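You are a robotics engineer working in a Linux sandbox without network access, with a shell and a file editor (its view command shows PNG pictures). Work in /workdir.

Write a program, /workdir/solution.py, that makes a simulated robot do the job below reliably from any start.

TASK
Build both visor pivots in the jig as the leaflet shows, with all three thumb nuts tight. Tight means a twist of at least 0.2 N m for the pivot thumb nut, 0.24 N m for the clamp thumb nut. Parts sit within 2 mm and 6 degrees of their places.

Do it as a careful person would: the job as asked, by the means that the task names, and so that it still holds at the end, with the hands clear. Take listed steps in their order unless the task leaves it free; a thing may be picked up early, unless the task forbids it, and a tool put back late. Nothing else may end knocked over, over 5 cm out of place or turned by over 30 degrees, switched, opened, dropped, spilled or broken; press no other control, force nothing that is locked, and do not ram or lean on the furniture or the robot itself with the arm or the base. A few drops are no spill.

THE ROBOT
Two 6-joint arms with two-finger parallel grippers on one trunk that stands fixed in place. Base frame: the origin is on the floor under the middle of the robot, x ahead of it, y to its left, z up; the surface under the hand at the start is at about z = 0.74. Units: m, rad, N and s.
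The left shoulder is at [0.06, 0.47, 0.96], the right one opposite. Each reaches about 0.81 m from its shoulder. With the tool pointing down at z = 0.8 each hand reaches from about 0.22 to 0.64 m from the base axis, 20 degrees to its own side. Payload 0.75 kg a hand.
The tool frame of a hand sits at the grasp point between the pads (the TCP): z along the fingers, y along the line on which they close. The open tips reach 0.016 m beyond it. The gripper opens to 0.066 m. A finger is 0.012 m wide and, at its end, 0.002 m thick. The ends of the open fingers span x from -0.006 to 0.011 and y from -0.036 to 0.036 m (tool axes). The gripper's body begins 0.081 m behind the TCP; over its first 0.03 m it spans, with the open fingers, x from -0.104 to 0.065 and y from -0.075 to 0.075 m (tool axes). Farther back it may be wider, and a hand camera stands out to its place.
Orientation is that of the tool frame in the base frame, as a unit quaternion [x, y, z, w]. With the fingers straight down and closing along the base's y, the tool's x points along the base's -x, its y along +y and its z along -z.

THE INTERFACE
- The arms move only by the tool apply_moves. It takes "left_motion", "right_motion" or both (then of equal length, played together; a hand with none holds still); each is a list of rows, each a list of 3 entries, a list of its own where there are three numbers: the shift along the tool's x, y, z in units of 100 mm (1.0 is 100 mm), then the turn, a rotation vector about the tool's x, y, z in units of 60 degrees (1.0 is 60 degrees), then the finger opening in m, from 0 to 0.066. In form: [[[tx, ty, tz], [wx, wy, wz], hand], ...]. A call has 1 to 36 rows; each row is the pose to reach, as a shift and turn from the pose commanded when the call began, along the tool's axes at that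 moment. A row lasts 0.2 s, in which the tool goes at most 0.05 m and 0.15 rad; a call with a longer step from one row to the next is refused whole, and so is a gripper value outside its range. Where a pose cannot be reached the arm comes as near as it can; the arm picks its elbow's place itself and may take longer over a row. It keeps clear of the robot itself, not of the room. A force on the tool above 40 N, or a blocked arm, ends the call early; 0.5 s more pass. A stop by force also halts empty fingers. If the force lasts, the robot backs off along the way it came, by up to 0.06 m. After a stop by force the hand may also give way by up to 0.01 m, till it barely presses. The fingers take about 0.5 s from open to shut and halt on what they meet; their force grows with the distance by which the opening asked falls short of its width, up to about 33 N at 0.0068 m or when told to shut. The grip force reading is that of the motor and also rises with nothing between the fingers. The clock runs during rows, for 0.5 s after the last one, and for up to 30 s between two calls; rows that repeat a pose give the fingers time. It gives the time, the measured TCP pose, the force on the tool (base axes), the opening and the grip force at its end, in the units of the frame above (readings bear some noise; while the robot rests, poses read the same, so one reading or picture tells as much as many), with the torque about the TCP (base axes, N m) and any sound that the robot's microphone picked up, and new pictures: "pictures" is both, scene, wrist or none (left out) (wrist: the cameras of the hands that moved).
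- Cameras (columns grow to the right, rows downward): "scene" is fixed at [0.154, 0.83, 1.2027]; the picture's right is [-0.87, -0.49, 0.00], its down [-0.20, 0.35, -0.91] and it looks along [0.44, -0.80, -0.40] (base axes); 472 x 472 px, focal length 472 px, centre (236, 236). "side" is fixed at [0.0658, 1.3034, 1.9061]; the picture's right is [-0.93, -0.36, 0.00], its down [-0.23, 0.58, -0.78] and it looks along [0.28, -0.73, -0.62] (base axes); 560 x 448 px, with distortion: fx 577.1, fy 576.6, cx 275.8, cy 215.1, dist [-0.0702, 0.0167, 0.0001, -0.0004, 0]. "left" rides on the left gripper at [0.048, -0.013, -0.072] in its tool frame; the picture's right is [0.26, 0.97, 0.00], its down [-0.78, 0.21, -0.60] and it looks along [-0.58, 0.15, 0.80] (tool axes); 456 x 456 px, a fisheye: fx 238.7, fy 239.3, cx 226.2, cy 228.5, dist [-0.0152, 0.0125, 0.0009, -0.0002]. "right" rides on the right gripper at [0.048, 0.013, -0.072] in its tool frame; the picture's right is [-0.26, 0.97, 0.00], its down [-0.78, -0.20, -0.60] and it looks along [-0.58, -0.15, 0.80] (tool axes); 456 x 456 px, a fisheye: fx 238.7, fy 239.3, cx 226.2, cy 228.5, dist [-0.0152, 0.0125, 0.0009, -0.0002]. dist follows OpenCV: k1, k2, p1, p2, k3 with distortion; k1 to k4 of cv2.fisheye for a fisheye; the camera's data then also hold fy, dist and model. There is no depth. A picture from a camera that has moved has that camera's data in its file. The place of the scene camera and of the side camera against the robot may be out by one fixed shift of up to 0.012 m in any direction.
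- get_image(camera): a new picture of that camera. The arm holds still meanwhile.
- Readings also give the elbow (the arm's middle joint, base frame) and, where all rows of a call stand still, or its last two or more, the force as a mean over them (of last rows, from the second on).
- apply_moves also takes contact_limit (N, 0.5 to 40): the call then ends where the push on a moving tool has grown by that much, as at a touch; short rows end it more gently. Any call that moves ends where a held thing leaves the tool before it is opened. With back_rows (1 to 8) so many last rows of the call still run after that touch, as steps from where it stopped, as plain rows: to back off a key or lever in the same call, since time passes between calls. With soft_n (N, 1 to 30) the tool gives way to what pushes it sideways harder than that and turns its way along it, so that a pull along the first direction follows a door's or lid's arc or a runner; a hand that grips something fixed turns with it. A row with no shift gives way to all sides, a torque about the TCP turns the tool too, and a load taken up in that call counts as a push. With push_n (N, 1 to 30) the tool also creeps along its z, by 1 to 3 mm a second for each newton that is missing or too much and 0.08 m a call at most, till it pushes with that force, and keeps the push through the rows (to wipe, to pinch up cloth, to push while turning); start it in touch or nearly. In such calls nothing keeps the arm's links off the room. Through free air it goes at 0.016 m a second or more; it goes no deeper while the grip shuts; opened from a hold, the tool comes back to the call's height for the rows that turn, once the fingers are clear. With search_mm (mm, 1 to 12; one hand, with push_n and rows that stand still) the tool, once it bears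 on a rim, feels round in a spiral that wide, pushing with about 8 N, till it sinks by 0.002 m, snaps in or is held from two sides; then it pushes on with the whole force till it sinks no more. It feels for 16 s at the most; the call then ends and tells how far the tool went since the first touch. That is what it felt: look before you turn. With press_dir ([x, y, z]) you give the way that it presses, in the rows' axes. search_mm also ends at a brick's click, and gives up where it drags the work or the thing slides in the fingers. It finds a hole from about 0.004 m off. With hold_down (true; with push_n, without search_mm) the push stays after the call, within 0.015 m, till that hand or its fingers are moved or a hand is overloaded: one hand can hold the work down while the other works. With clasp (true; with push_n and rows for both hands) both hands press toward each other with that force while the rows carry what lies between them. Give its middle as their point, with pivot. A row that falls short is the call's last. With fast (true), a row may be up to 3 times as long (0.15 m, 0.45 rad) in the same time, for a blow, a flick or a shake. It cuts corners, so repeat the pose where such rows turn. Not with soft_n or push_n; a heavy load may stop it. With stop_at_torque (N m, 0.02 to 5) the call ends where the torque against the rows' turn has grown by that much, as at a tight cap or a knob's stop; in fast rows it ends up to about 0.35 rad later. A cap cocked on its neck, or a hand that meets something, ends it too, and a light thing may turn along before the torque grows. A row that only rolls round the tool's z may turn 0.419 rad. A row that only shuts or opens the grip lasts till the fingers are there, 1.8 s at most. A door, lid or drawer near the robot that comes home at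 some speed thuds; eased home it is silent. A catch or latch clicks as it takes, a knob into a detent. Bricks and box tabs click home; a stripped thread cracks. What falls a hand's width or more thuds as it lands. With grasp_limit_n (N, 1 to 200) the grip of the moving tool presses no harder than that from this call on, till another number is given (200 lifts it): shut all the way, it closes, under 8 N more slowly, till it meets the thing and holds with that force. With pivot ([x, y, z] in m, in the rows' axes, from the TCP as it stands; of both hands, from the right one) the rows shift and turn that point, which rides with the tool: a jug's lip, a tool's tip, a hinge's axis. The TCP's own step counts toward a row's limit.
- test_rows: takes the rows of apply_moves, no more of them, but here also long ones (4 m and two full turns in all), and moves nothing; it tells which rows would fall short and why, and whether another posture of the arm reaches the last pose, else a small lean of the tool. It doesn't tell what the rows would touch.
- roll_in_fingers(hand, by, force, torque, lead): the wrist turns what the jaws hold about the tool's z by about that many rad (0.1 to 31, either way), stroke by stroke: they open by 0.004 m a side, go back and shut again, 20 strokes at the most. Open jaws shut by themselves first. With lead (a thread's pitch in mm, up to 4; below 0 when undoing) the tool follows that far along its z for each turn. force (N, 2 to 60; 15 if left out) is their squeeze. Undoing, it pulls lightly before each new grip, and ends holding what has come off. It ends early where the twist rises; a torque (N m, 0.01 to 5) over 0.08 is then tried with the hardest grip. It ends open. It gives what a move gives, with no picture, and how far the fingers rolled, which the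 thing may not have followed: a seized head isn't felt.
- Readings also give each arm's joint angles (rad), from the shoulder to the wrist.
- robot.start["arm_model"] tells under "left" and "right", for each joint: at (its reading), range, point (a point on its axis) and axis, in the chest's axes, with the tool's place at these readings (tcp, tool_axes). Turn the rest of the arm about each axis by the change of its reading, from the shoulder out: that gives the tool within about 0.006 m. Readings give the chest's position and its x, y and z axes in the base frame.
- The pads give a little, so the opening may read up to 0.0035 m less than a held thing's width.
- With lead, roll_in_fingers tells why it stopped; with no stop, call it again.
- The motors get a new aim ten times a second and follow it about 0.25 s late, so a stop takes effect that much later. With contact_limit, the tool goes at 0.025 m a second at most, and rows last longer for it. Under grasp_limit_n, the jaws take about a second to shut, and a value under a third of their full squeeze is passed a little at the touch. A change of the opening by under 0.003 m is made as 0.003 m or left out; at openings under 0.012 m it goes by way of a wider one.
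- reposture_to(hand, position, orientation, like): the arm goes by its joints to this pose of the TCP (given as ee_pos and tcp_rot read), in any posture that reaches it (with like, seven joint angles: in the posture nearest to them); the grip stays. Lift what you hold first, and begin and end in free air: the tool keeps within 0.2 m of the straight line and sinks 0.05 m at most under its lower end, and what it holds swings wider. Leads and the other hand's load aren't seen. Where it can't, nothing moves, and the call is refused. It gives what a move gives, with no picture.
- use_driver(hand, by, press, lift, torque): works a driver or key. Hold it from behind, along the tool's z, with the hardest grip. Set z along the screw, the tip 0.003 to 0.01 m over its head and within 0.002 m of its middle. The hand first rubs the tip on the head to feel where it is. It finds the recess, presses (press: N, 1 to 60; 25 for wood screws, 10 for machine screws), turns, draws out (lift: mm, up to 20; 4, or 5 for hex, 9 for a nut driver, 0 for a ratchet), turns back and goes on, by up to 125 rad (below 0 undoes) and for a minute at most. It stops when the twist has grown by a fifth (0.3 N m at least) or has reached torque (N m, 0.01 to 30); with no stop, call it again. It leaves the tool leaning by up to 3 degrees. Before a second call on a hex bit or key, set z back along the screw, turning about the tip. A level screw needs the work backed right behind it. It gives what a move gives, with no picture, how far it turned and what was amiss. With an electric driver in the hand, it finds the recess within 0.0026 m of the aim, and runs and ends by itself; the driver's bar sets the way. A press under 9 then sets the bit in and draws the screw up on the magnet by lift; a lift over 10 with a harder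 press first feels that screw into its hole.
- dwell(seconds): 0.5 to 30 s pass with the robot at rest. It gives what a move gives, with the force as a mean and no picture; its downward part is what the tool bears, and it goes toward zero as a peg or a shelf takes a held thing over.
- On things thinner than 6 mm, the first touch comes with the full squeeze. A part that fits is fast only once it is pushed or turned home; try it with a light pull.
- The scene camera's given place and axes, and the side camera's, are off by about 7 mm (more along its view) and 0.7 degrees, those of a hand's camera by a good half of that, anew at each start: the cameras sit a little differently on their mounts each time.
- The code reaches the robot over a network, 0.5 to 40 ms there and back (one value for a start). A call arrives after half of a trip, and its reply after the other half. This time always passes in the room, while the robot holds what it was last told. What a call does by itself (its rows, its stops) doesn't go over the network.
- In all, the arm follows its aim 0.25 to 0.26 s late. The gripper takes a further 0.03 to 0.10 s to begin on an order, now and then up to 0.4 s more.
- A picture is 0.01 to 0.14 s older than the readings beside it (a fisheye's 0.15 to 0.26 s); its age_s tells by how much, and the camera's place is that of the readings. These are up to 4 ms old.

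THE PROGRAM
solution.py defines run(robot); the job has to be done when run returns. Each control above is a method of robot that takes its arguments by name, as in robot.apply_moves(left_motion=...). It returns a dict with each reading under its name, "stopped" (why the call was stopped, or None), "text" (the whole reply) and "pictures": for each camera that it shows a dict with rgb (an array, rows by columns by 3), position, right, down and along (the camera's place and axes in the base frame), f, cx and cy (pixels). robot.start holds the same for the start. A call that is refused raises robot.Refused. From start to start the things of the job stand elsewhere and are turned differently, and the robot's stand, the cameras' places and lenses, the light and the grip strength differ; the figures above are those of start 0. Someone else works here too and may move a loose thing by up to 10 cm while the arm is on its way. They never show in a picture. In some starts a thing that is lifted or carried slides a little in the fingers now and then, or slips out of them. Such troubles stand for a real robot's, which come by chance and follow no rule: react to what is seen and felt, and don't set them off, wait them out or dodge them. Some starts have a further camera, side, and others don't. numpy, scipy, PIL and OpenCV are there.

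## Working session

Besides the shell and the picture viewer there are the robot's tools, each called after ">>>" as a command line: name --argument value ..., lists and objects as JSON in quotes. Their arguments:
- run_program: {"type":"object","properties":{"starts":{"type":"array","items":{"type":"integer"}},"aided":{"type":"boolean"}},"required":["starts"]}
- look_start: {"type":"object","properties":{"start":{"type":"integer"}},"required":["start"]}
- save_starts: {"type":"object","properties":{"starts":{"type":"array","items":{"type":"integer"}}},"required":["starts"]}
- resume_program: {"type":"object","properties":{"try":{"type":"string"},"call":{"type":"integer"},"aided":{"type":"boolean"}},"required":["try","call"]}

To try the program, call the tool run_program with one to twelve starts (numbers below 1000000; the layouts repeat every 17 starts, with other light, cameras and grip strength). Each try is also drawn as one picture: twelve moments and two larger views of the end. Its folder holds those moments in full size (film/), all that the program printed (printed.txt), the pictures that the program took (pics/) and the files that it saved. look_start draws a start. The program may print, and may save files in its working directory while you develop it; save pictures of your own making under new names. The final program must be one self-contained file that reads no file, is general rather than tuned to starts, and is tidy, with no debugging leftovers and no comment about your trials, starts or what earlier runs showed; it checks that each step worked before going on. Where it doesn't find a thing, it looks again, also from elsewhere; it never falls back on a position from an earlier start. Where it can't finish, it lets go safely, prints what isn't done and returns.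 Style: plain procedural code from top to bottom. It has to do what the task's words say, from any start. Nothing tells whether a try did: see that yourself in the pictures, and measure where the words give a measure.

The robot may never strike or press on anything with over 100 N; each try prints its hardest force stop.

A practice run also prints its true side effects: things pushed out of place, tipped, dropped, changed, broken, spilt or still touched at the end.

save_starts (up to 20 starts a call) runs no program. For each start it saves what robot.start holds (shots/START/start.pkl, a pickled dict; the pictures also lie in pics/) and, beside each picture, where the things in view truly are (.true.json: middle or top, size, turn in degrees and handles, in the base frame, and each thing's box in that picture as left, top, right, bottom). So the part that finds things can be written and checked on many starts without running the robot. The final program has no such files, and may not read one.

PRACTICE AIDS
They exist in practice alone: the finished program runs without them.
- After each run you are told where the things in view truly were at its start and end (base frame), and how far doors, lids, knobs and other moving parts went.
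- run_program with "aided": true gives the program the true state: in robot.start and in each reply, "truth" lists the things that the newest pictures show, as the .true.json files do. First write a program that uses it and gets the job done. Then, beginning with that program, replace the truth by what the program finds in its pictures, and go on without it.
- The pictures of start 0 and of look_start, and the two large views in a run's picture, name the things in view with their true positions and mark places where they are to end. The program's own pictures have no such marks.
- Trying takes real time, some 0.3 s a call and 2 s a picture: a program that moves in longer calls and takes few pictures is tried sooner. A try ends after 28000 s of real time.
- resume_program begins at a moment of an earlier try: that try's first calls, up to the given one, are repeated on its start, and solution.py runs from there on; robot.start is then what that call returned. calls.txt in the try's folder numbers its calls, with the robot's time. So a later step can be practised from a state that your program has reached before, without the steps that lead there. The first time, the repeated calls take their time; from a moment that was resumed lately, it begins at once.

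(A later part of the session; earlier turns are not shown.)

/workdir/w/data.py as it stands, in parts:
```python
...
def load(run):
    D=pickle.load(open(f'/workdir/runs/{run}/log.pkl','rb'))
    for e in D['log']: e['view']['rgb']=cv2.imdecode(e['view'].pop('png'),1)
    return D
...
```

```bash
cd /workdir && cat src/f_grip.py
```

```text
# ---------------------------------------------------------------- planning grips and resting places

# For each part: where along it the pads take it, how high over its foot the fingertips end, its width there.
GRIPS = dict(plate=(13.5, 3.0, 53.3), clamp=(0, 5.0, 31.5), pawl=(-2.5, 3.5, 11.8), buffer=(0, 3.2, 12.5),
             catch=(12, 3.5, 12.0), wheel=(0, 3.3, 36.5), cover=(2, 2.8, 54.2), nut=(0, 3.8, 25.0))
CELL = 2.5
CORNER = np.array([150, -750])
TAKEN = 99


def use(hand):
    """Gets the other arm out of this hand's way."""
    park(HANDS[hand == 'left'])


def standing(skip=None):
    """All that stands on the table, as (kind, pose)."""
    jig = state['things']['jig']
    return [('board', state['things'][hand]) for hand in HANDS] + [('jig', jig)] * (skip != 'jig') \
        + [(kind, jig @ T) for kind, T in state['built'] if skip != 'jig'] \
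        + [(part['kind'], part['pose']) for part in state['loose'] if part is not skip]


def hand_points(opening):
    """Points on the fingers and on the gripper's body."""
    blade = FINGER[0].reshape(2, 2, 2, 3)
    blade = np.array([blade[0] + (blade[1] - blade[0]) * k for k in (0, 0.07, 0.2, 0.4, 0.7, 1)])
    points = np.concatenate([(blade[:, 0] + (blade[:, 1] - blade[:, 0]) * k).reshape(-1, 3) for k in (0, 0.5, 1)])
    points = points + [0, opening / 2, 0]
    return np.r_[points, points * [1, -1, 1], [(x, y, -81) for x in (-104, 0, 65) for y in (-75, 0, 75)]]


def room(T, opening, things):
    """How near the hand comes to the table or to these things."""
    points = apply(T, hand_points(opening))
    gaps = [points[:, 2].min() - TABLE]
    for kind, U in things:
        if norm(U[:2, 3] - T[:2, 3]) < 2 * SHAPES[kind]['size'] + 120:
            bodies = SHAPES[kind]['solids'] if kind == 'jig' else [SHAPES[kind]['hull']]
            gaps += [-depth_in(planes, apply(inv(U), points)).max() for planes in bodies]
    return min(gaps)


def grip_on(kind, spin, pitch=0.0, roll=0.0, x=None, back=0.0):
    """The tool's pose in the part's frame. Nuts are taken on the tool's axis, all else in the middle of the pads."""
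    pad = 0.5 if kind in ('nut', 'clamp') and not pitch else 4.0
    return flat(GRIPS[kind][0] if x is None else x, 0, GRIPS[kind][1] + 2.5, spin) @ DOWN @ turn(y=pitch) \
        @ turn(x=roll) @ shift(-pad, 0, 2.5 - TIP - back)


def spins(kind):
    return np.radians(np.arange(0, 360, 15 if SHAPES[kind].get('round') else 180))


def reachable(hand, T, limit=REACH - 10):
    """Whether the hand gets to a pose and to the place above it, with some turn of the wrist to spare."""
    if max(stretch(hand, T), stretch(hand, T @ shift(z=-30))) > limit:
        return False
    q = posture(hand, T)
    return q is not None and abs(q[5]) < HIGHEST[5] - 0.2


def free_opening(T, width, things):
    """The opening with which the hand best gets down to a grip, and the room that it then has."""
    openings = [min(OPEN, width + extra) for extra in (14, 10, 7)]
    return max(((o, min(2.5, room(T, o, things), (o - width) / 2 - 2.5)) for o in openings), key=lambda c: c[1])


def floor_plan(skip):
    """The height of the free surfaces over the table, and TAKEN elsewhere."""
    plan = np.zeros((260, 600), np.uint8)
    for kind, T in standing(skip):
        outline = cv2.convexHull(cells_of(apply(T, SHAPES[kind]['corners']))[:, ::-1].astype(np.int32))
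        cv2.fillConvexPoly(plan, outline, 8 if kind == 'board' else TAKEN)
    return plan


def cells_of(points):
    return np.round((points[..., :2] - CORNER) / CELL).astype(int).clip(0, (259, 599))


def footprint(kind, margin):
    """Points that cover a part's outline, widened by a margin."""
    low, high = SHAPES[kind]['corners'].min(0) - margin, SHAPES[kind]['corners'].max(0) + margin
    xs, ys = (np.linspace(a, b, int((b - a) / 7) + 2) for a, b in zip(low[:2], high[:2]))
    points = np.array([(x, y, 0) for x in xs for y in ys])
    return points[norm(points) < high[0] + 1] if SHAPES[kind].get('round') else points


def resting_places(part, takers):
    """Poses in which a part would lie flat and free where one of these hands reaches it from straight above."""
    kind, plan, front = part['kind'], floor_plan(part), state['front']
    sides = [state['things'][hand][1, 3] for hand in HANDS]
    grid = np.array([(x, y, 0) for x in np.arange(front + 30, front + 290, 8.0)
                     for y in np.arange(sides[1] - 100, sides[0] + 100, 8.0)])
    far = np.min([norm((grid - arms[hand]['shoulder'])[:, :2]) for hand in takers], 0)
    grid, places = grid[(far < REACH - 24) & (far > 290)], []
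    for margin in (24, 15):
        for yaw in np.radians(np.arange(0, 360, 15)):
            U = turn(z=yaw) @ shift(-GRIPS[kind][0])
            points = grid[:, None] + apply(U, footprint(kind, margin))
            heights = plan[tuple(np.moveaxis(cells_of(points), -1, 0))]
            good = (np.ptp(heights, axis=1) == 0) & (heights[:, 0] < TAKEN) & (points[..., 0].min(1) > front)
            cost = norm(grid[:, :2] - middle_of(part)[:2]) + 300 * (margin < 20)
            places += [(cost[k], shift(*grid[k, :2], TABLE + heights[k, 0].item()) @ U) for k in np.flatnonzero(good)]
    return np.array([T for _, T in sorted(places, key=lambda pair: pair[0])]).reshape(-1, 4, 4)


def rough_grips(part):
    """All ways to take a part as it lies, the plainest first: (tool in the part's frame, width)."""
    kind, found = part['kind'], []
    x, _, width = GRIPS[kind]
    places = [(spin, x, width, 0) for spin in spins(kind)]
    if kind in ('pawl', 'catch'):
        middle, length = SHAPES[kind]['middle'][0], np.ptp(SHAPES[kind]['corners'][:, 0])
        places += [(spin, middle + d, width, 0.1) for spin in spins(kind) for d in (-5, 5)]
        places += [(spin + np.pi / 2, middle, length, 0.5) for spin in spins(kind)]
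    if kind in ('plate', 'cover'):
        places += [(spin, other, width, 0.2) for spin in spins(kind) for other in (-8, 26, 42)]
    for spin, x, width, cost in places:
        for pitch in np.radians(np.arange(-135, 225, 7.5)):
            for roll in [0] + [k * 3 / width for k in (-1, 1)]:
                G = grip_on(kind, spin, pitch, roll, x)
                lean = tilt_of(part['pose'] @ G @ DOWN)
                if lean < 0.9:
                    found.append((cost + lean + tilt_of(G @ DOWN) + abs(roll) * width / 8, G, width))
    return [(G, width) for _, G, width in sorted(found, key=lambda c: c[0])]


def plan_move(part, takers):
    """A way to take a part and lay it down flat for one of the takers: (hand, grip, opening, tool at the end)."""
    things, grips = standing(part), rough_grips(part)
    nearest = sorted(HANDS, key=lambda h: norm(middle_of(part) - arms[h]['shoulder']))
    for goals in (resting_places(part, takers), resting_places(part, nearest[:1])):
        for needed in (2.0, 0.7):
            for hand in nearest:
                for G, width in grips:
                    if stretch(hand, part['pose'] @ G) > REACH - 10:
                        continue
                    opening, gap = free_opening(part['pose'] @ G, width, things)
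                    if gap < needed:
                        G = G @ shift(z=-1.5)
                        opening, gap = free_opening(part['pose'] @ G, width, things)
                    if gap < needed or not reachable(hand, part['pose'] @ G):
                        continue
                    ends = goals @ righted(part['kind'], G)
                    far = norm((ends @ [0, 0, -WRIST, 1])[:, :3] - arms[hand]['shoulder'])
                    for T in ends[(far < REACH - 20) & (far > 300)][:200:5]:
                        if reachable(hand, T) and room(T, opening, things) > 1:
                            return hand, G, opening, T
    return None


def righted(kind, G):
    """The tool's pose to a resting place when it sets a part down as upright as the hand's lean allows."""
    lean, pad = tilt_of(G @ DOWN), apply(G, [4, 0, TIP - 2.5])
    axis = unit(np.cross(G[:3, 2], [0, 0, -1]))
    U = shift(*pad) @ turn(*axis * max(0, lean - 0.8)) @ shift(*-pad)
    tips = apply(U @ G, hand_points(15))[:, 2].min()
    return shift(z=max(1 - lowest(kind, U), 2.2 - tips)) @ U @ G


# ---------------------------------------------------------------- taking and laying down

def settle_at(hand, goal, tolerance=1.2, **options):
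    """Moves to a pose, and again while it has come to rest off it."""
    move(hand, goal, pace=14, rest=1, **options)
    gap = pose_gap(goal, tool(hand))
    note('   arrive', gap * [1, 1, 1, 1e3, 1e3, 1e3])  #D
    for _ in range(3):
        if abs(pose_gap(goal, tool(hand))[:3]).max() > tolerance:
            move(hand, goal, rest=1, **options)
            note('   again ', pose_gap(goal, tool(hand)) * [1, 1, 1, 1e3, 1e3, 1e3])  #D


def in_hand(hand, view, slack=1.0):
    """Fits the held part to a view of the fingers. Tells whether it is still there."""
    hold, view = arms[hand]['holds'], dict(prepare(view), q=None)
    kind, expected = hold['kind'], hold['pose']
    spread = np.array([2, 1, 0.5, 0.01, 0.03, 0.02]) * slack
    if SHAPES[kind].get('round'):
        expected = expected @ turn(z=-yaw_of(DOWN @ expected))
        spread[5] = 0.001
    starts = [expected, slide(kind, [expected], view, 12)[0][1]]
    result = max((fit(kind, T, [view], spread, prior=expected) for T in starts), key=lambda r: r['score'])
    note('   in hand', kind, unstep(inv(expected) @ result['pose']) * [1, 1, 1, 1e3, 1e3, 1e3],  #D
         round(result['score'], 2), round(result['seen'], 2), 'gap %.1f' % gap_of(hand))  #D
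    hold['pose'] = result['pose']
    return result['score'] > 0.35


def take(hand, part, G, opening):
    """Picks a part up with the grip G. Tells whether the hand has it."""
    kind = part['kind']
    use(hand)
    arms[hand]['opening'] = opening
    view = look_from(hand, part['pose'] @ G @ shift(z=-30))
    start = slide(kind, [part['pose']], view, 16)[0][1]
    result = fit(kind, start, [view], [4, 4, 0.1, 0.002, 0.002, 0.001 if SHAPES[kind].get('round') else 0.05])
    keep('hover', view, kind=kind, pose=result['pose'])  #D
    note('take', hand, kind, unstep(inv(part['pose']) @ result['pose']) * [1, 1, 1, 1e3, 1e3, 1e3],  #D
         round(result['score'], 2))  #D
    if result['score'] < 0.4:
        return False
    part['pose'] = result['pose']
    settle_at(hand, part['pose'] @ G)
    set_fingers(hand, 0, pictures='wrist')
    held = inv(tool(hand)) @ part['pose']
    held[1, 3] -= apply(held, [apply(G, [4, 0, TIP - 2.5])[0], 0, 5])[1]
    arms[hand]['holds'] = dict(kind=kind, pose=held, gap=gap_of(hand))
    view = take_view(hand)
    gripped = gap_of(hand) > 4 and in_hand(hand, view)
    keep('closed', view, kind=kind, held=arms[hand]['holds']['pose'])  #D
    if not gripped:
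        let_go(hand, opening)
        return False
    state['loose'] = [other for other in state['loose'] if other is not part]
    back_off(hand, 30)
    return True


def back_off(hand, distance):
    """Draws the hand straight back from the pose now commanded."""
    count = int(distance / 12) + 1
    send(hand, [np.array([0, 0, -distance * k / count, 0, 0, 0]) for k in range(1, count + 1)])
    arms[hand]['command'] = None


def let_go(hand, opening):
    set_fingers(hand, min(OPEN, opening))
    arms[hand]['holds'] = None
    back_off(hand, 32)


def lay_aside(part, takers):
    """Lays a part down flat and free, if it can be where one of the takers reaches it."""
    plan = plan_move(part, takers)
    if plan is None:
        raise Trouble('there is no way to take the %s' % part['kind'])
    hand, G, opening, end = plan
    note('lay aside', hand, part['kind'], 'grip', show(G @ DOWN), 'to', show(end @ DOWN))  #D
    if take(hand, part, G, opening):
        travel(hand, end @ shift(z=-30))
        move(hand, end, pace=14, rest=1)
        state['loose'].append(part)
        part['pose'] = tool(hand) @ arms[hand]['holds']['pose']
        let_go(hand, opening)
```

```bash
cd /workdir && cat src/g_work.py; cat w/x_ins.py w/x_nut.py w/resume.py
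```

```text
# ---------------------------------------------------------------- the jig and what goes on it

# For each part: its place on the back plate (plate and clamp nut: on the jig), how far it sinks along its pin,
# and the direction from which the pads close on it there (None: any).
PLACES = dict(plate=((54, 0, DECK), 6.0, 0), clamp=((0, 0, 26.5), 16.5, None), pawl=((47, 16, 7.5), 7.6, 0),
              buffer=((32, 2, 7.5), 7.6, np.pi / 2), catch=((30, -16, 7.5), 7.6, 0), wheel=((0, 0, 7.5), 9.1, 0),
              cover=((0, 0, 17.3), 19.0, 0), nut=((0, 0, 24.8), 11.5, None))
STEPS = [(kind, side) for kind in PLACES for side in (0, 1) if (kind, side) != ('clamp', 1)]


def place_of(kind, side):
    """A part's pose on the jig."""
    if kind in ('plate', 'clamp'):
        return turn(z=side * np.pi) @ shift(*PLACES[kind][0])
    plates = [T for other, T in state['built'] if other == 'plate' and (T[0, 3] < 0) == side]
    return (plates + [place_of('plate', side)])[0] @ shift(*PLACES[kind][0])


def fitting_point(kind, side):
    return apply(place_of(kind, side), [GRIPS[kind][0], 0, 0])


def fitters(kind, side):
    """The hands that reach a part's place from straight above."""
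    point = apply(state['things']['jig'], fitting_point(kind, side))
    return [hand for hand in HANDS if norm((point - arms[hand]['shoulder'])[:2]) < REACH - 17]


def see_work(view, radius=14):
    """Fits the jig, with what is built on it, to a view. Tells whether it was there."""
    hold = arms[view['hand']]['holds']
    others = [(hold['kind'], view_tool(view) @ hold['pose'])] if hold else []
    SHAPES['work'] = joined([('jig', np.eye(4))] + state['built'])
    jig = state['things']['jig']
    jig = flat(*jig[:2, 3], TABLE, yaw_of(jig))
    starts = [jig @ turn(z=a) for a in np.arange(-(radius // 10), radius // 10 + 1) * 0.02]
    start = slide('work', starts, view, radius, others, blur=1 + radius / 20)[0][1]
    result = fit('work', start, [view], [5, 5, 1, 0.005, 0.005, 0.05], others, reaches=(4, 2, 1.5, 1.5))
    note('   work', unstep(inv(state['things']['jig']) @ result['pose']) * [1, 1, 1, 1e3, 1e3, 1e3],  #D
         round(result['score'], 2), round(result['seen'], 2))  #D
    if result['score'] > 0.35:
        state['things']['jig'] = result['pose']
    return result['score'] > 0.35


def cost_of_shifts(shifts):
    """How awkward the work would be with the jig shifted so; endless where some place on it is out of reach."""
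    jig = state['things']['jig']
    points = apply(jig, [fitting_point(*job) for job in STEPS])[:, :2]
    own = [int(side != (jig[1, 0] < 0) or kind == 'clamp') for kind, side in STEPS]
    far = np.array([norm(points + shifts[:, None] - arms[hand]['shoulder'][:2]) for hand in HANDS])
    limit = REACH - np.where(shifts.any(1), 29, 19)
    passed_over = (far[own, :, range(len(own))] > limit + 4).sum(0)
    overhang = (state['front'] + 5 - apply(jig, SHAPES['jig']['corners'])[:, 0].min() - shifts[:, 0]).clip(0)
    return np.where((far.min(0).max(1) < limit) & (overhang < 60), 25 * passed_over + 4 * overhang, np.inf)


def next_pull():
    """The hand and the shift of the next pull that brings all places on the jig within reach; None if they are.
    An arm is strong enough for this only near the line to its shoulder."""
    jig, plan = state['things']['jig'], floor_plan('jig')
    under = np.zeros((121, 121), np.float32)
    outline = np.round(apply(turn(z=yaw_of(jig)), np.c_[box(-133, 133, -53, 53), np.zeros(4)])[:, 1::-1] / CELL)
    cv2.fillConvexPoly(under, outline.astype(np.int32) + 60, 1)
    shifts = np.stack(np.meshgrid(np.arange(-280, 61, 5.0), np.arange(-240, 241, 5.0), indexing='ij'), -1)
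    at, here = jig[:2, 3] + shifts, (56, 48)
    boards, parts = (cv2.filter2D(np.float32(plan == h), -1, under)[tuple(cells_of(at).T)].T for h in (8, TAKEN))
    toll = np.where(boards < boards[here] + 0.5, 150 * (parts > 0.5) + 5 * (boards > 0.5), np.inf)
    legs = []
    for hand, way, slant in product(HANDS, (1, -1), (0, 0.24, -0.24)):
        line = arms[hand]['shoulder'][:2] - at
        along, cost = way * unit(line) @ turn(z=slant)[:2, :2], 60.0
        for length in np.arange(5, 185, 5):
            end = tuple(np.round((shifts + along * length) / 5 + here).astype(int).clip(0, (68, 96)).transpose(2, 0, 1))
            far = np.maximum(norm(line), norm(line - along * length))
            cost = cost + toll[end] + 3 - way + 4 * abs(slant) + np.where(far < REACH + 105, far > REACH + 40, np.inf)
            if length > 15 and length % 10 == 0:
                legs.append((hand, np.r_[along[here] * length, 0], end, cost))
    value = cost_of_shifts(shifts.reshape(-1, 2)).reshape(toll.shape)
    stay = value[here]
    for _ in range(7):
        value = np.min([value] + [cost + value[end] for _, _, end, cost in legs], 0)
    if value[here] == np.inf:
        raise Trouble('there is no room to draw the jig within reach')
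    return min(legs, key=lambda leg: (leg[3] + value[leg[2]])[here])[:2] if value[here] < stay else None


def pull_jig(hand, d):
    """Takes the jig by its middle stud, with one pad behind it, and slides it by d."""
    use(hand)
    stud = apply(state['things']['jig'], [0, 0, 32])
    out = unit((stud - arms[hand]['shoulder']) * [1, 1, 0])
    line = d * np.sign(d @ out)
    for lean in np.arange(0, 1.0, 0.04):
        G = turn(z=np.arctan2(line[1], line[0])) @ turn(y=-lean) @ turn(z=np.pi / 2) @ DOWN @ shift(-4, 0, 5 - TIP)
        if all(reachable(hand, shift(*stud + d * k) @ G, REACH - 12) for k in (0, 1)):
            break
    arms[hand]['opening'] = 28
    view = look_from(hand, shift(*stud) @ G @ shift(z=-45))
    keep('stud', view)  #D
    if not see_work(view, 25):
        return
    stud = apply(state['things']['jig'], [0, 0, 30 + 5 * lean])
    note('pull', hand, stud, d, lean)  #D
    settle_at(hand, shift(*stud) @ G, 2.5)
    set_fingers(hand, 0)
    if gap_of(hand) > 3:
        start = tool(hand)
        give = 4 * unit(d) + 25 * (unit(d) - out * (unit(d) @ out)) + [0, 0, 3]
        move(hand, shift(*give) @ start, shift(*d + give) @ start, pace=8, rest=1)
        regain_command(hand)
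        note('   pulled', (tool(hand) - start)[:3, 3], gap_of(hand))  #D
        state['things']['jig'] = shift(*(tool(hand) - start)[:2, 3]) @ state['things']['jig']
    let_go(hand, 28)
    view = look_from(hand, viewpoint(hand, apply(state['things']['jig'], [0, 0, DECK]), 110, 0, 0))
    keep('drawn', view)  #D
    see_work(view, 60)


def plan_fitting(part, side):
    """A grip with which a hand can both take a part and fit it: (hand, grip, opening, pose on the jig), or None."""
    kind, things, found = part['kind'], standing(part), []
    closing = PLACES[kind][2]
    for hand in fitters(kind, side) if part['flat'] else ():
        for spin in spins(kind):
            G = grip_on(kind, spin)
            opening, gap = free_opening(part['pose'] @ G, GRIPS[kind][2], things)
            if gap < 2 or not reachable(hand, part['pose'] @ G):
                continue
            ways = spins(kind)[::3] if closing is None else [closing, closing + np.pi]
            for way in ways if SHAPES[kind].get('round') else [spin]:
                end = state['things']['jig'] @ place_of(kind, side) @ grip_on(kind, way)
                if reachable(hand, end, REACH - 6):
                    cost = sum(abs(posture(hand, T)[5]) for T in (part['pose'] @ G, end)) - gap * 4
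                    found.append((cost, hand, G, opening, way))
    return min(found, key=lambda c: c[0])[1:] if found else None


def aim(hand, kind, side, way, height):
    """The tool's pose that holds the part this high over its place."""
    held = arms[hand]['holds']['pose']
    goal = state['things']['jig'] @ place_of(kind, side) @ shift(z=height)
    if SHAPES[kind].get('round'):
        goal = goal @ turn(z=way - yaw_of(inv(held) @ DOWN))
    return goal @ inv(held)


def error_of(hand, kind, side):
    """The held part's pose to its place."""
    return inv(state['things']['jig'] @ place_of(kind, side)) @ tool(hand) @ arms[hand]['holds']['pose']


def fit_part(hand, kind, side, way):
    sink = PLACES[kind][1]
    top = 28.8 if kind == 'wheel' else sink
    for height in (top + 14, top + 3):
        goal = aim(hand, kind, side, way, height)
        if height > top + 5:
            view = look_from(hand, goal)
        else:
            move(hand, goal, pace=6, rest=1, pictures='wrist')
            view = take_view(hand)
        in_hand(hand, view)
        see_work(view)
        keep('over', view, kind=kind, held=arms[hand]['holds']['pose'], jig=state['things']['jig'],  #D
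             built=list(state['built']))  #D
        note('   error', unstep(error_of(hand, kind, side)) * [1, 1, 1, 1e3, 1e3, 1e3])  #D
    move(hand, aim(hand, kind, side, way, sink + 0.5), pace=4, rest=1)
    note('   error', unstep(error_of(hand, kind, side)) * [1, 1, 1, 1e3, 1e3, 1e3])  #D
    send(hand, [np.zeros(6)] * 6, push_n=8, search_mm=3, pictures='wrist')
    note('   pushed', unstep(error_of(hand, kind, side)) * [1, 1, 1, 1e3, 1e3, 1e3])  #D
    view = take_view(hand)
    in_hand(hand, view, 3)
    see_work(view)
    keep('pushed', view, kind=kind, held=arms[hand]['holds']['pose'], jig=state['things']['jig'],  #D
         built=list(state['built']))  #D
    note('   error', unstep(error_of(hand, kind, side)) * [1, 1, 1, 1e3, 1e3, 1e3])  #D
    if kind in ('nut', 'clamp'):
        for _ in range(6):
            reply = call('roll_in_fingers', hand=hand, by=31, force=15, torque=0.35, lead=1.25)
            arms[hand].update(command=None, opening=gap_of(hand))
            note('   rolled', unstep(error_of(hand, kind, side)) * [1, 1, 1, 1e3, 1e3, 1e3])  #D
            if error_of(hand, kind, side)[2, 3] < 1 or 'twist' in reply['text']:
                break
    let_go(hand, GRIPS[kind][2] + 5)
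    state['built'].append((kind, place_of(kind, side)))
    arms[hand]['opening'] = OPEN
    view = look_from(hand, raised(hand, tool(hand) @ shift(-20, 0, 0), 850))
    see_work(view)
    keep('after', view, kind=kind, jig=state['things']['jig'], built=list(state['built']))  #D
    report(kind, side)  #D


def do_step(kind, side):
    for _ in range(5):
        place = apply(state['things']['jig'], fitting_point(kind, side))
        other = apply(state['things']['jig'], fitting_point(kind, 1 - side))
        part = min((p for p in state['loose'] if p['kind'] == kind),
                   key=lambda p: (other - place)[1] * middle_of(p)[1])
        if not examine(part):
            raise Trouble('lost')
        plan = plan_fitting(part, side)
        if plan is None:
            lay_aside(part, fitters(kind, side))
        elif take(plan[0], part, *plan[1:3]):
            return fit_part(plan[0], kind, side, plan[3])
    raise Trouble('tries')


def survey():
    views = []
    for hand, side in zip(HANDS, (1, -1)):
        use(hand)
        own = [look_from(hand, within_reach(hand, shift(x, y, 900) @ DOWN))
               for k, y in enumerate((530, 320, 110) if side > 0 else (-430, -230, -30))
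               for x in (330, 500)[::1 - k % 2 * 2]]
        find_mount(hand, own)
        views += own
    return views


def jig_views(hand, jig):
    use(hand)
    centre, views = apply(jig, [0, 0, DECK]), []
    out = centre - arms[hand]['shoulder']
    for spin, lean, roll, distance in ((0, 0, 0, 130), (-1.2, 0.5, 0.3, 100), (-2.4, 0.3, -0.3, 140),
                                       (0, 0.7, 0, 80), (1.2, 0.5, -0.35, 100), (2.4, 0.3, 0.3, 140)):
        for more in np.arange(0, 1, 0.05):
            T = shift(*centre) @ turn(z=np.arctan2(out[1], out[0])) @ turn(y=-lean - more) @ turn(x=roll) \
                @ turn(z=spin) @ DOWN @ shift(-10, 0, -distance)
            if reachable(hand, T, REACH - 4):
                views.append(look_from(hand, T))
                break
    return views


def run(robot):
    state.update(robot=robot, reply=robot.start, built=[], loose=[])
    for hand in HANDS:
        set_up_arm(hand, robot.start)
    views = survey()
    for view in views:  #D
        keep('survey', view)  #D
    things = state['things'] = find_fixtures(views)
    close = jig_views('right', things['jig']) + jig_views('left', things['jig'])
    for view in close:  #D
        keep('jig', view)  #D
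    calibrate(views + close, things)
    state['loose'] = true_parts()
    snap('calibrated')  #D
    for _ in range(7):
        pull = next_pull()
        if pull is None:
            break
        pull_jig(*pull)
    for kind, side in STEPS[:LAST]:
        snap((kind, side))  #D
        do_step(kind, side)
    for hand in HANDS:
        park(hand)
LAST = 7
RNG = np.random.default_rng(1)
def err(hand, kind, side):
    return unstep(error_of(hand, kind, side)) * [1, 1, 1, 1e3, 1e3, 1e3]
def tell(what, hand, kind, side):
    r = state['reply']; c = arms[hand]['command']
    note('    ', what, err(hand, kind, side), 'F', np.array(r[hand + '_ft_force']), 'lag', None if c is None else (read_joints(hand) - c) * 1e3)
def relook(hand, kind, tag, slack=1):
    view = take_view(hand); in_hand(hand, view, slack); see_work(view)
    keep(tag, view, kind=kind, held=arms[hand]['holds']['pose'], jig=state['things']['jig'], built=list(state['built']))
def offset(kind, side, d):
    P = state['things']['jig'] @ place_of(kind, side)
    return P @ shift(*d) @ inv(P)
def insert(hand, kind, side, way, load, A):
    sink = PLACES[kind][1]
    move(hand, aim(hand, kind, side, way, sink + 3), pace=6, rest=1, pictures='wrist'); relook(hand, kind, 'over'); tell('hover', hand, kind, side)
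    top = aim(hand, kind, side, way, sink)
    bear(hand, [shift(z=3) @ top, top, top], load); tell('touch', hand, kind, side)
    for k in range(10):
        e = error_of(hand, kind, side)[:3, 3]
        if e[2] < sink - 2: break
        if k == 4:
            set_fingers(hand, 0, rest=0, pictures='wrist'); relook(hand, kind, 'stuck', 2); tell('stuck', hand, kind, side)
            e = error_of(hand, kind, side)[:3, 3]; top = aim(hand, kind, side, way, sink)
        spot = 0.12 * k * np.array([np.cos(2.4 * k), np.sin(2.4 * k)])
        d = spot + A * unit(spot - e[:2])
        bear(hand, [offset(kind, side, d * f) @ top for f in (0.4, 1, 1)], load); tell('pass %d %s' % (k, d), hand, kind, side)
    else:
        k = 99
    note('RESULT', kind, side, 'load', load, 'A', A, 'passes', k)
    if k == 99: return False
    low = 8 if kind == 'clamp' else 5 if kind == 'nut' else 0
    here = error_of(hand, kind, side)[2, 3]
    bear(hand, [aim(hand, kind, side, way, h) for h in np.r_[np.arange(here, low, -3), low, low]], 3, pictures='wrist'); tell('home', hand, kind, side)
    relook(hand, kind, 'pushed', 2); tell('home', hand, kind, side)
    return True
def roll(hand, angle, first=None, **o):
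    n = int(abs(angle) / 0.41) + 1
    arms[hand]['command'] = arms[hand]['command'] + np.r_[np.zeros(5), angle * arms[hand]['sense']]
    r = send(hand, [np.zeros(6)] * (first is not None) + [np.r_[np.zeros(5), angle * k / n] for k in range(1, n + 1)], **o)
    return r
def screw(hand, kind, side):
    P = state['things']['jig'] @ place_of(kind, side)
    z = error_of(hand, kind, side)[2, 3]
    def over(z, pad=0):
        T = tool(hand)
        return flat(*apply(P, [0, 0, z + GRIPS[kind][1] + TIP]), yaw_of(T @ DOWN)) @ DOWN
    def where(what):
        r = state['reply']; T = inv(P) @ tool(hand)
        note('    ', what, T[:3, 3] - [0, 0, GRIPS[kind][1] + TIP], T[:2, 2] * 1e3, 'q7 %.3f' % read_joints(hand)[5], 'F', np.array(r[hand + '_ft_force']), 'tz', r[hand + '_torque'][2], 'gap %.1f' % gap_of(hand), r[hand + '_grip_force'],
             None if arms[hand]['command'] is None else (read_joints(hand) - arms[hand]['command']) * 1e3)
    for stroke in range(12):
        q7 = read_joints(hand)[5]
        if stroke: 
            arms[hand]['opening'] = 0
            send(hand, [np.zeros(6)], grasp_limit_n=10); where('shut')
        bear(hand, [over(z)], 1.5)
        r = roll(hand, 2.6 - arms[hand]['sense'] * arms[hand]['command'][5], stop_at_torque=0.1); where('turned')
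        z -= arms[hand]['sense'] * (read_joints(hand)[5] - q7) / 2 / np.pi * 1.25
        if r['stopped']: break
        bear(hand, [over(z)], None)
        arms[hand]['opening'] = GRIPS[kind][2] + 7
        roll(hand, -5.2, first=True, pictures='wrist'); where('back')
        view = take_view(hand); see_work(view)
        res = fit(kind, state['things']['jig'] @ place_of(kind, side) @ shift(z=z), [view], [.3, .3, 3, .005, .005, .001])
        keep('nut', view, kind=kind, pose=res['pose'])
        note('     nut seen', (inv(state['things']['jig'] @ place_of(kind, side)) @ res['pose'])[:3, 3], round(res['score'], 2), 'expected %.1f' % z); report(kind, side)
    bear(hand, [over(z)], None)
    arms[hand]['opening'] = GRIPS[kind][2] + 7
    set_fingers(hand, GRIPS[kind][2] + 7, rest=0); where('open')
    roll(hand, -arms[hand]['sense'] * arms[hand]['command'][5] - 1); where('back')
    set_fingers(hand, 0, grasp_limit_n=200); where('hard')
    for k in range(22):
        r = roll(hand, 0.015 if k < 12 else 0.05); where('tight')
        if arms[hand]['command'] is None: break
    regain_command(hand)
def fit_part(hand, kind, side, way):
    sink = PLACES[kind][1]
    top = 28.8 if kind == 'wheel' else sink
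    look_from(hand, aim(hand, kind, side, way, top + 12)); relook(hand, kind, 'over')
    trials = [(4, 3), (1.5, 2), (7, 3), (4, 1.5)][::1 - 2 * side] if kind != 'clamp' else [(4, 3)]
    for n, (load, A) in enumerate(trials + [(4, 3)] * 2):
        ok = insert(hand, kind, side, way, load, A)
        if ok and n >= len(trials) - 1: break
    if kind in ('nut', 'clamp'):
        screw(hand, kind, side)
    here = tool(hand)
    bear(hand, [here], None)
    set_fingers(hand, GRIPS[kind][2] + 5); arms[hand]['holds'] = None
    note('    opened', (tool(hand) - here)[:3, 3])
    move(hand, shift(z=12) @ here, shift(z=40) @ here, pace=8)
    note('    risen', (tool(hand) - here)[:3, 3])
    state['built'].append((kind, place_of(kind, side)))
    arms[hand]['opening'] = OPEN
    view = look_from(hand, raised(hand, tool(hand) @ shift(-20, 0, 0), 850))
    see_work(view)
    keep('after', view, kind=kind, jig=state['things']['jig'], built=list(state['built']))
    report(kind, side)
def run(robot):
    restore(robot)
    arms['left']['sense'], arms['right']['sense'] = -1, 1
    for kind, side in STEPS[:4]:
        snap((kind, side))
        do_step(kind, side)
def roll(hand, angle, n=None, rest=0, **o):
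    n = n or int(abs(angle) / 0.41) + 1
    arms[hand]['command'] = arms[hand]['command'] + np.r_[np.zeros(5), angle * arms[hand]['sense']]
    return send(hand, [np.r_[np.zeros(5), angle * min(k, n) / n] for k in range(1, n + 1 + rest)], **o)
def where(what, hand='right'):
    r = state['reply']; Y = [t['yaw'] for t in r.get('truth') or [] if t['name'] in ('clamp thumb nut', 'pivot jig')]
    note(what, 'q7 %.1f deg' % np.degrees(read_joints(hand)[5]), Y, 'F', np.array(r[hand + '_ft_force']), 'tz', r[hand + '_torque'][2], 'gap %.1f' % gap_of(hand), r[hand + '_grip_force'],
         None if arms[hand]['command'] is None else (read_joints(hand) - arms[hand]['command']) * 1e3)
def run(robot):
    restore(robot)
    hand = 'right'; arms[hand]['opening'] = 38.5
    regain_command(hand)
    bear(hand, [shift(z=2) @ tool(hand)], None)
    roll(hand, -4, pictures='wrist', rest=1); where('back')
    set_fingers(hand, 0, grasp_limit_n=200, pictures='wrist'); where('hard')
    for a, n in [(0.05, 1)] * 4 + [(0.1, 1)] * 6 + [(0.3, 1)] * 3 + [(1.6, 4)]:
        roll(hand, a, n, pictures='wrist'); where('%.2f' % a)
        if arms[hand]['command'] is None: regain_command(hand)
    set_fingers(hand, 38.5, pictures='wrist'); where('open')
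    move(hand, shift(z=50) @ tool(hand), pace=10)
    rng = np.random.default_rng(0); out = []
    for point in ((416, -40), (455, -95)):
        goal = flat(*point, 835, 0.6) @ DOWN
        travel(hand, goal); q0 = posture(hand, goal) - arms[hand]['errors'][:6]
        for name, swing, pattern in (('A', (12, 0, -20, 20, 20, 20), (1, 1, 0, 0)), ('B', (20, 0, -30, 35, 35, 35), (1, 1, .5, 0, 0)), ('C', (20, 0, 30, -35, -35, 35), (1, 1, .5, 0, 0)), ('D', (12, 0, -20, 20, 20, 20), (1, 1, .5, .2, 0, 0)), ('E', (0, 0, 0, 0, 0, 0), (0, 0))):
            for k in range(9):
                q = q0 + rng.uniform(-2, 2, 6) / 1000
                up = np.array([0, -60, 0, 0, 0, 0]) / 1000
                play(hand, [q + up + np.array(swing) / 1000 * f for f in pattern] + [q + up / 3, q, q])
                out.append((point, name, q, read_joints(hand)))
    pickle.dump(out, open('peck.pkl', 'wb'))
"""python w/resume.py RUN extra.py : builds a solution.py that restores arms/state from a run and then runs extra's run()"""
import sys,pickle,base64,glob,subprocess
D=pickle.load(open(f'runs/{sys.argv[1]}/log.pkl','rb'))
snap=D['snaps'][int(sys.argv[3])] if len(sys.argv)>3 else pickle.dumps((D['arms'],D['state']))
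import os
if os.environ.get('CAL'):
    a,s=pickle.loads(snap);er,th,fr=pickle.load(open(f'runs/{sys.argv[1]}/cal.pkl','rb'))
    for h in er:a[h].update(er[h])
    s['things'].update(left=th['left'],right=th['right']);snap=pickle.dumps((a,s))
open('w/_snap.py','w').write('''
import pickle, base64
def restore(robot):
    a, s = pickle.loads(base64.b64decode(%r))
    arms.update(a); state.update(s); state.update(robot=robot, reply=robot.start)
    for h in HANDS: arms[h]['command'] = None
''' % base64.b64encode(snap)+open(sys.argv[2]).read())
subprocess.run(['python','build.py','dev']+sorted(glob.glob('src/[a-z]_*.py'))+['w/_snap.py'])
```

```bash
cd /workdir && cat w/data.py w/t_log.py w/t_full.py w/t_zoom.py w/mont.py; ls runs; python - <<'E'
import pickle
D=pickle.load(open('runs/015_start1/log.pkl','rb'))
print([(l['call'],l['tag'],l.get('kind')) for l in D['log']])
E
```

```text
import pickle,cv2,numpy as np,glob,sys
sys.path.insert(0,'/workdir/w')
from mont import mont
def load(run):
    D=pickle.load(open(f'/workdir/runs/{run}/log.pkl','rb'))
    for e in D['log']: e['view']['rgb']=cv2.imdecode(e['view'].pop('png'),1)
    return D
def lib(*files):
    g={'note':print,'keep':lambda *a,**k:None};files=files or sorted(glob.glob('/workdir/src/[a-z]_*.py'))
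    for f in files: exec(compile(open(f).read(),f,'exec'),g)
    return g
np.set_printoptions(suppress=True,precision=1,linewidth=220)
NAMES={'pivot jig':'jig','back plate':'plate','ratchet wheel':'wheel','pawl':'pawl','buffer':'buffer','release catch':'catch','pivot cover':'cover','pivot thumb nut':'nut','clamp thumb nut':'clamp'}
def draw(g,view,items,s=3,crop=True,pad=14,gam=.7,size=None):
    U=[]
    for kind,T in items:
        rows=g['visible_edges'](kind,T,view,[i for i in items if i[1] is not T]);u=g['project'](view,g['apply'](g['inv'](g['camera'](view))@T,rows[:,:3]));U.append(u)
    u=np.concatenate(U) if U else np.zeros((0,2))
    a,b=(np.maximum(U[0].min(0)-pad,0).astype(int),np.minimum(U[0].max(0)+pad,455).astype(int)) if crop else (np.zeros(2,int),np.array([456,456]))
    if (b-a).min()<5: a,b=np.zeros(2,int),np.array([456,456])
    if size: s=size/(b-a).max()
    im=cv2.resize(view['rgb'][a[1]:b[1],a[0]:b[0],::-1],None,fx=s,fy=s,interpolation=cv2.INTER_CUBIC);im=((im/255.)**gam*255).astype(np.uint8)
    fr=g['is_free'](g['prepare'](view),u)
    for p,f in zip((u-a+.5)*s-.5,fr): cv2.circle(im,(int(round(p[0])),int(round(p[1]))),1 if s>3.5 else 0,(255,0,255) if f else (0,255,0),-1)
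    return im
def setup(g,D):
    g['state'].clear();g['arms'].clear()
    for h in ('left','right'): g['set_up_arm'](h,D['start'])
def truths(D):
    T={}
    for L in [D['start'].get('truth')]+[e['truth'] for e in D['log']]:
        for t in L or []:
            if not any(n==t['name'] and np.linalg.norm(np.array(c)-t['centre'])<.01 for n,c in T): T[t['name'],tuple(t['centre'])]=t
    return list(T.values())
def calibrated(g,r):
    D=load(r);setup(g,D);er,th,fr=pickle.load(open(f'/workdir/runs/{r}/cal.pkl','rb'));g['state']['front']=fr
    for h in er:g['arms'][h].update(er[h])
    return D,th
RUNS=[r.split('/')[-1] for r in sorted(glob.glob('/workdir/runs/00[78]_*'))]
"""t_log.py RUN size tags first last"""
import sys,time;sys.path.insert(0,'w')
from data import *
import os;os.chdir('/tmp')
g=lib(*sorted(glob.glob('/workdir/src/[a-z]_*.py')),'/workdir/src/dev.py');G=type('G',(),g);g['note']=lambda *a:None
D=load(sys.argv[1]);G.arms.update(D['arms']);G.state.update(D['state']);out=[];size=int(sys.argv[2])
for e in D['log']:
    if e['tag'] not in sys.argv[3].split(',') or not int(sys.argv[4])<=e['call']<=int(sys.argv[5]):continue
    v=e['view'];items=[]
    if 'held' in e: items.append((e['kind'],G.view_tool(v)@e['held']))
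    if 'pose' in e: items.append((e['kind'],e['pose']))
    if 'jig' in e: items+=[(k,e['jig']@T) for k,T in e['built'][::-1]]+[('jig',e['jig'])]
    im=draw(g,v,items,size=size,pad=int(sys.argv[6]) if len(sys.argv)>6 else 45,crop=bool(items));cv2.putText(im,'%s %d'%(e['tag'],e['call']),(4,14),0,.5,(0,255,255));out.append(im)
mont(out[:24],'/workdir/w/a.png',1520//size)
"""t_full.py RUN size calls..."""
import sys,time;sys.path.insert(0,'w')
from data import *
g=lib();G=type('G',(),g);g['note']=lambda *a:None
D=load(sys.argv[1]);G.arms.update(D['arms']);G.state.update(D['state']);out=[];size=int(sys.argv[2])
for e in D['log']:
    if str(e['call']) not in sys.argv[3:]:continue
    v=e['view'];items=[]
    if 'held' in e: items.append((e['kind'],G.view_tool(v)@e['held']))
    if 'pose' in e: items.append((e['kind'],e['pose']))
    if 'jig' in e: items+=[(k,e['jig']@T) for k,T in e['built'][::-1]]+[('jig',e['jig'])]
    im=draw(g,v,items,size=size,crop=False,gam=.55)[:int(size*.8)];cv2.putText(im,'%s %d'%(e['tag'],e['call']),(4,14),0,.5,(0,255,255));out.append(im)
mont(out[:24],'/workdir/w/a.png',max(1,1900//size))
"""t_zoom.py RUN x0 y0 w h scale calls..."""
import sys,time;sys.path.insert(0,'w')
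from data import *
g=lib();G=type('G',(),g);g['note']=lambda *a:None
D=load(sys.argv[1]);G.arms.update(D['arms']);G.state.update(D['state']);out=[];x0,y0,w,h,s=map(int,sys.argv[2:7])
for e in D['log']:
    if str(e['call']) not in sys.argv[7:]:continue
    v=e['view'];items=[]
    if 'held' in e: items.append((e['kind'],G.view_tool(v)@e['held']))
    if 'pose' in e: items.append((e['kind'],e['pose']))
    if 'jig' in e: items+=[(k,e['jig']@T) for k,T in e['built'][::-1]]+[('jig',e['jig'])]
    im=draw(g,v,items,s=s,crop=False,gam=.55)[y0*s:(y0+h)*s,x0*s:(x0+w)*s].copy();cv2.putText(im,'%s %d'%(e['tag'],e['call']),(4,14),0,.5,(0,255,255));out.append(im)
mont(out[:24],'/workdir/w/a.png',max(1,1600//(w*s)))
import sys,cv2,numpy as np
def mont(files,out,cols=3,scale=1.0):
    ims=[cv2.imread(f) if isinstance(f,str) else f for f in files]
    ims=[cv2.resize(i,None,fx=scale,fy=scale,interpolation=cv2.INTER_CUBIC if scale>1 else cv2.INTER_AREA) for i in ims]
    h=max(i.shape[0] for i in ims);w=max(i.shape[1] for i in ims)
    rows=(len(ims)+cols-1)//cols
    M=np.zeros((rows*h,cols*w,3),np.uint8)
    for k,i in enumerate(ims):
        M[k//cols*h:k//cols*h+i.shape[0],k%cols*w:k%cols*w+i.shape[1]]=i
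    cv2.imwrite(out,M)
if __name__=='__main__':
    mont(sys.argv[4:],sys.argv[1],int(sys.argv[2]),float(sys.argv[3]))
002_start0
003_start0
003_start1
004_start16
004_start6
005_start16
006_start16
007_start0
007_start1
008_start19
008_start20
008_start21
008_start22
008_start24
008_start25
008_start26
008_start27
008_start29
008_start30
008_start31
008_start32
009_start1
009_start22
010_start1
010_start22
011_start1
012_start1
012_start22
013_start1
013_start22
014_start1
015_start1
016_start1
[(69, 'examine', 'plate'), (69, 'examine', 'plate'), (70, 'hover', 'plate'), (72, 'closed', 'plate'), (75, 'over', 'plate'), (76, 'over', 'plate'), (78, 'pushed', 'plate'), (79, 'over', 'plate'), (82, 'pushed', 'plate'), (83, 'over', 'plate'), (85, 'pushed', 'plate'), (86, 'over', 'plate'), (88, 'pushed', 'plate'), (92, 'after', 'plate'), (96, 'examine', 'plate'), (96, 'examine', 'plate'), (97, 'hover', 'plate'), (99, 'closed', 'plate'), (102, 'over', 'plate'), (103, 'over', 'plate'), (109, 'stuck', 'plate'), (116, 'over', 'plate'), (118, 'pushed', 'plate'), (119, 'over', 'plate'), (121, 'pushed', 'plate'), (122, 'over', 'plate'), (124, 'pushed', 'plate'), (128, 'after', 'plate'), (130, 'examine', 'clamp'), (130, 'examine', 'clamp'), (131, 'hover', 'clamp'), (133, 'closed', 'clamp'), (136, 'over', 'clamp'), (137, 'over', 'clamp'), (140, 'pushed', 'clamp'), (144, 'nut', 'clamp'), (149, 'nut', 'clamp'), (154, 'nut', 'clamp'), (159, 'nut', 'clamp'), (164, 'nut', 'clamp'), (169, 'nut', 'clamp'), (174, 'nut', 'clamp'), (209, 'after', 'clamp'), (212, 'examine', 'pawl'), (212, 'examine', 'pawl'), (214, 'hover', 'pawl'), (217, 'closed', 'pawl'), (221, 'over', 'pawl'), (222, 'over', 'pawl'), (224, 'pushed', 'pawl'), (225, 'over', 'pawl'), (227, 'pushed', 'pawl'), (228, 'over', 'pawl'), (230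, 'pushed', 'pawl'), (231, 'over', 'pawl'), (233, 'pushed', 'pawl'), (237, 'after', 'pawl')]
```

```bash
cd /workdir && export OMP_NUM_THREADS=1 OPENBLAS_NUM_THREADS=1 && python w/t_full.py 015_start1 760 76 103 222 237
```

```text
(no output)
```

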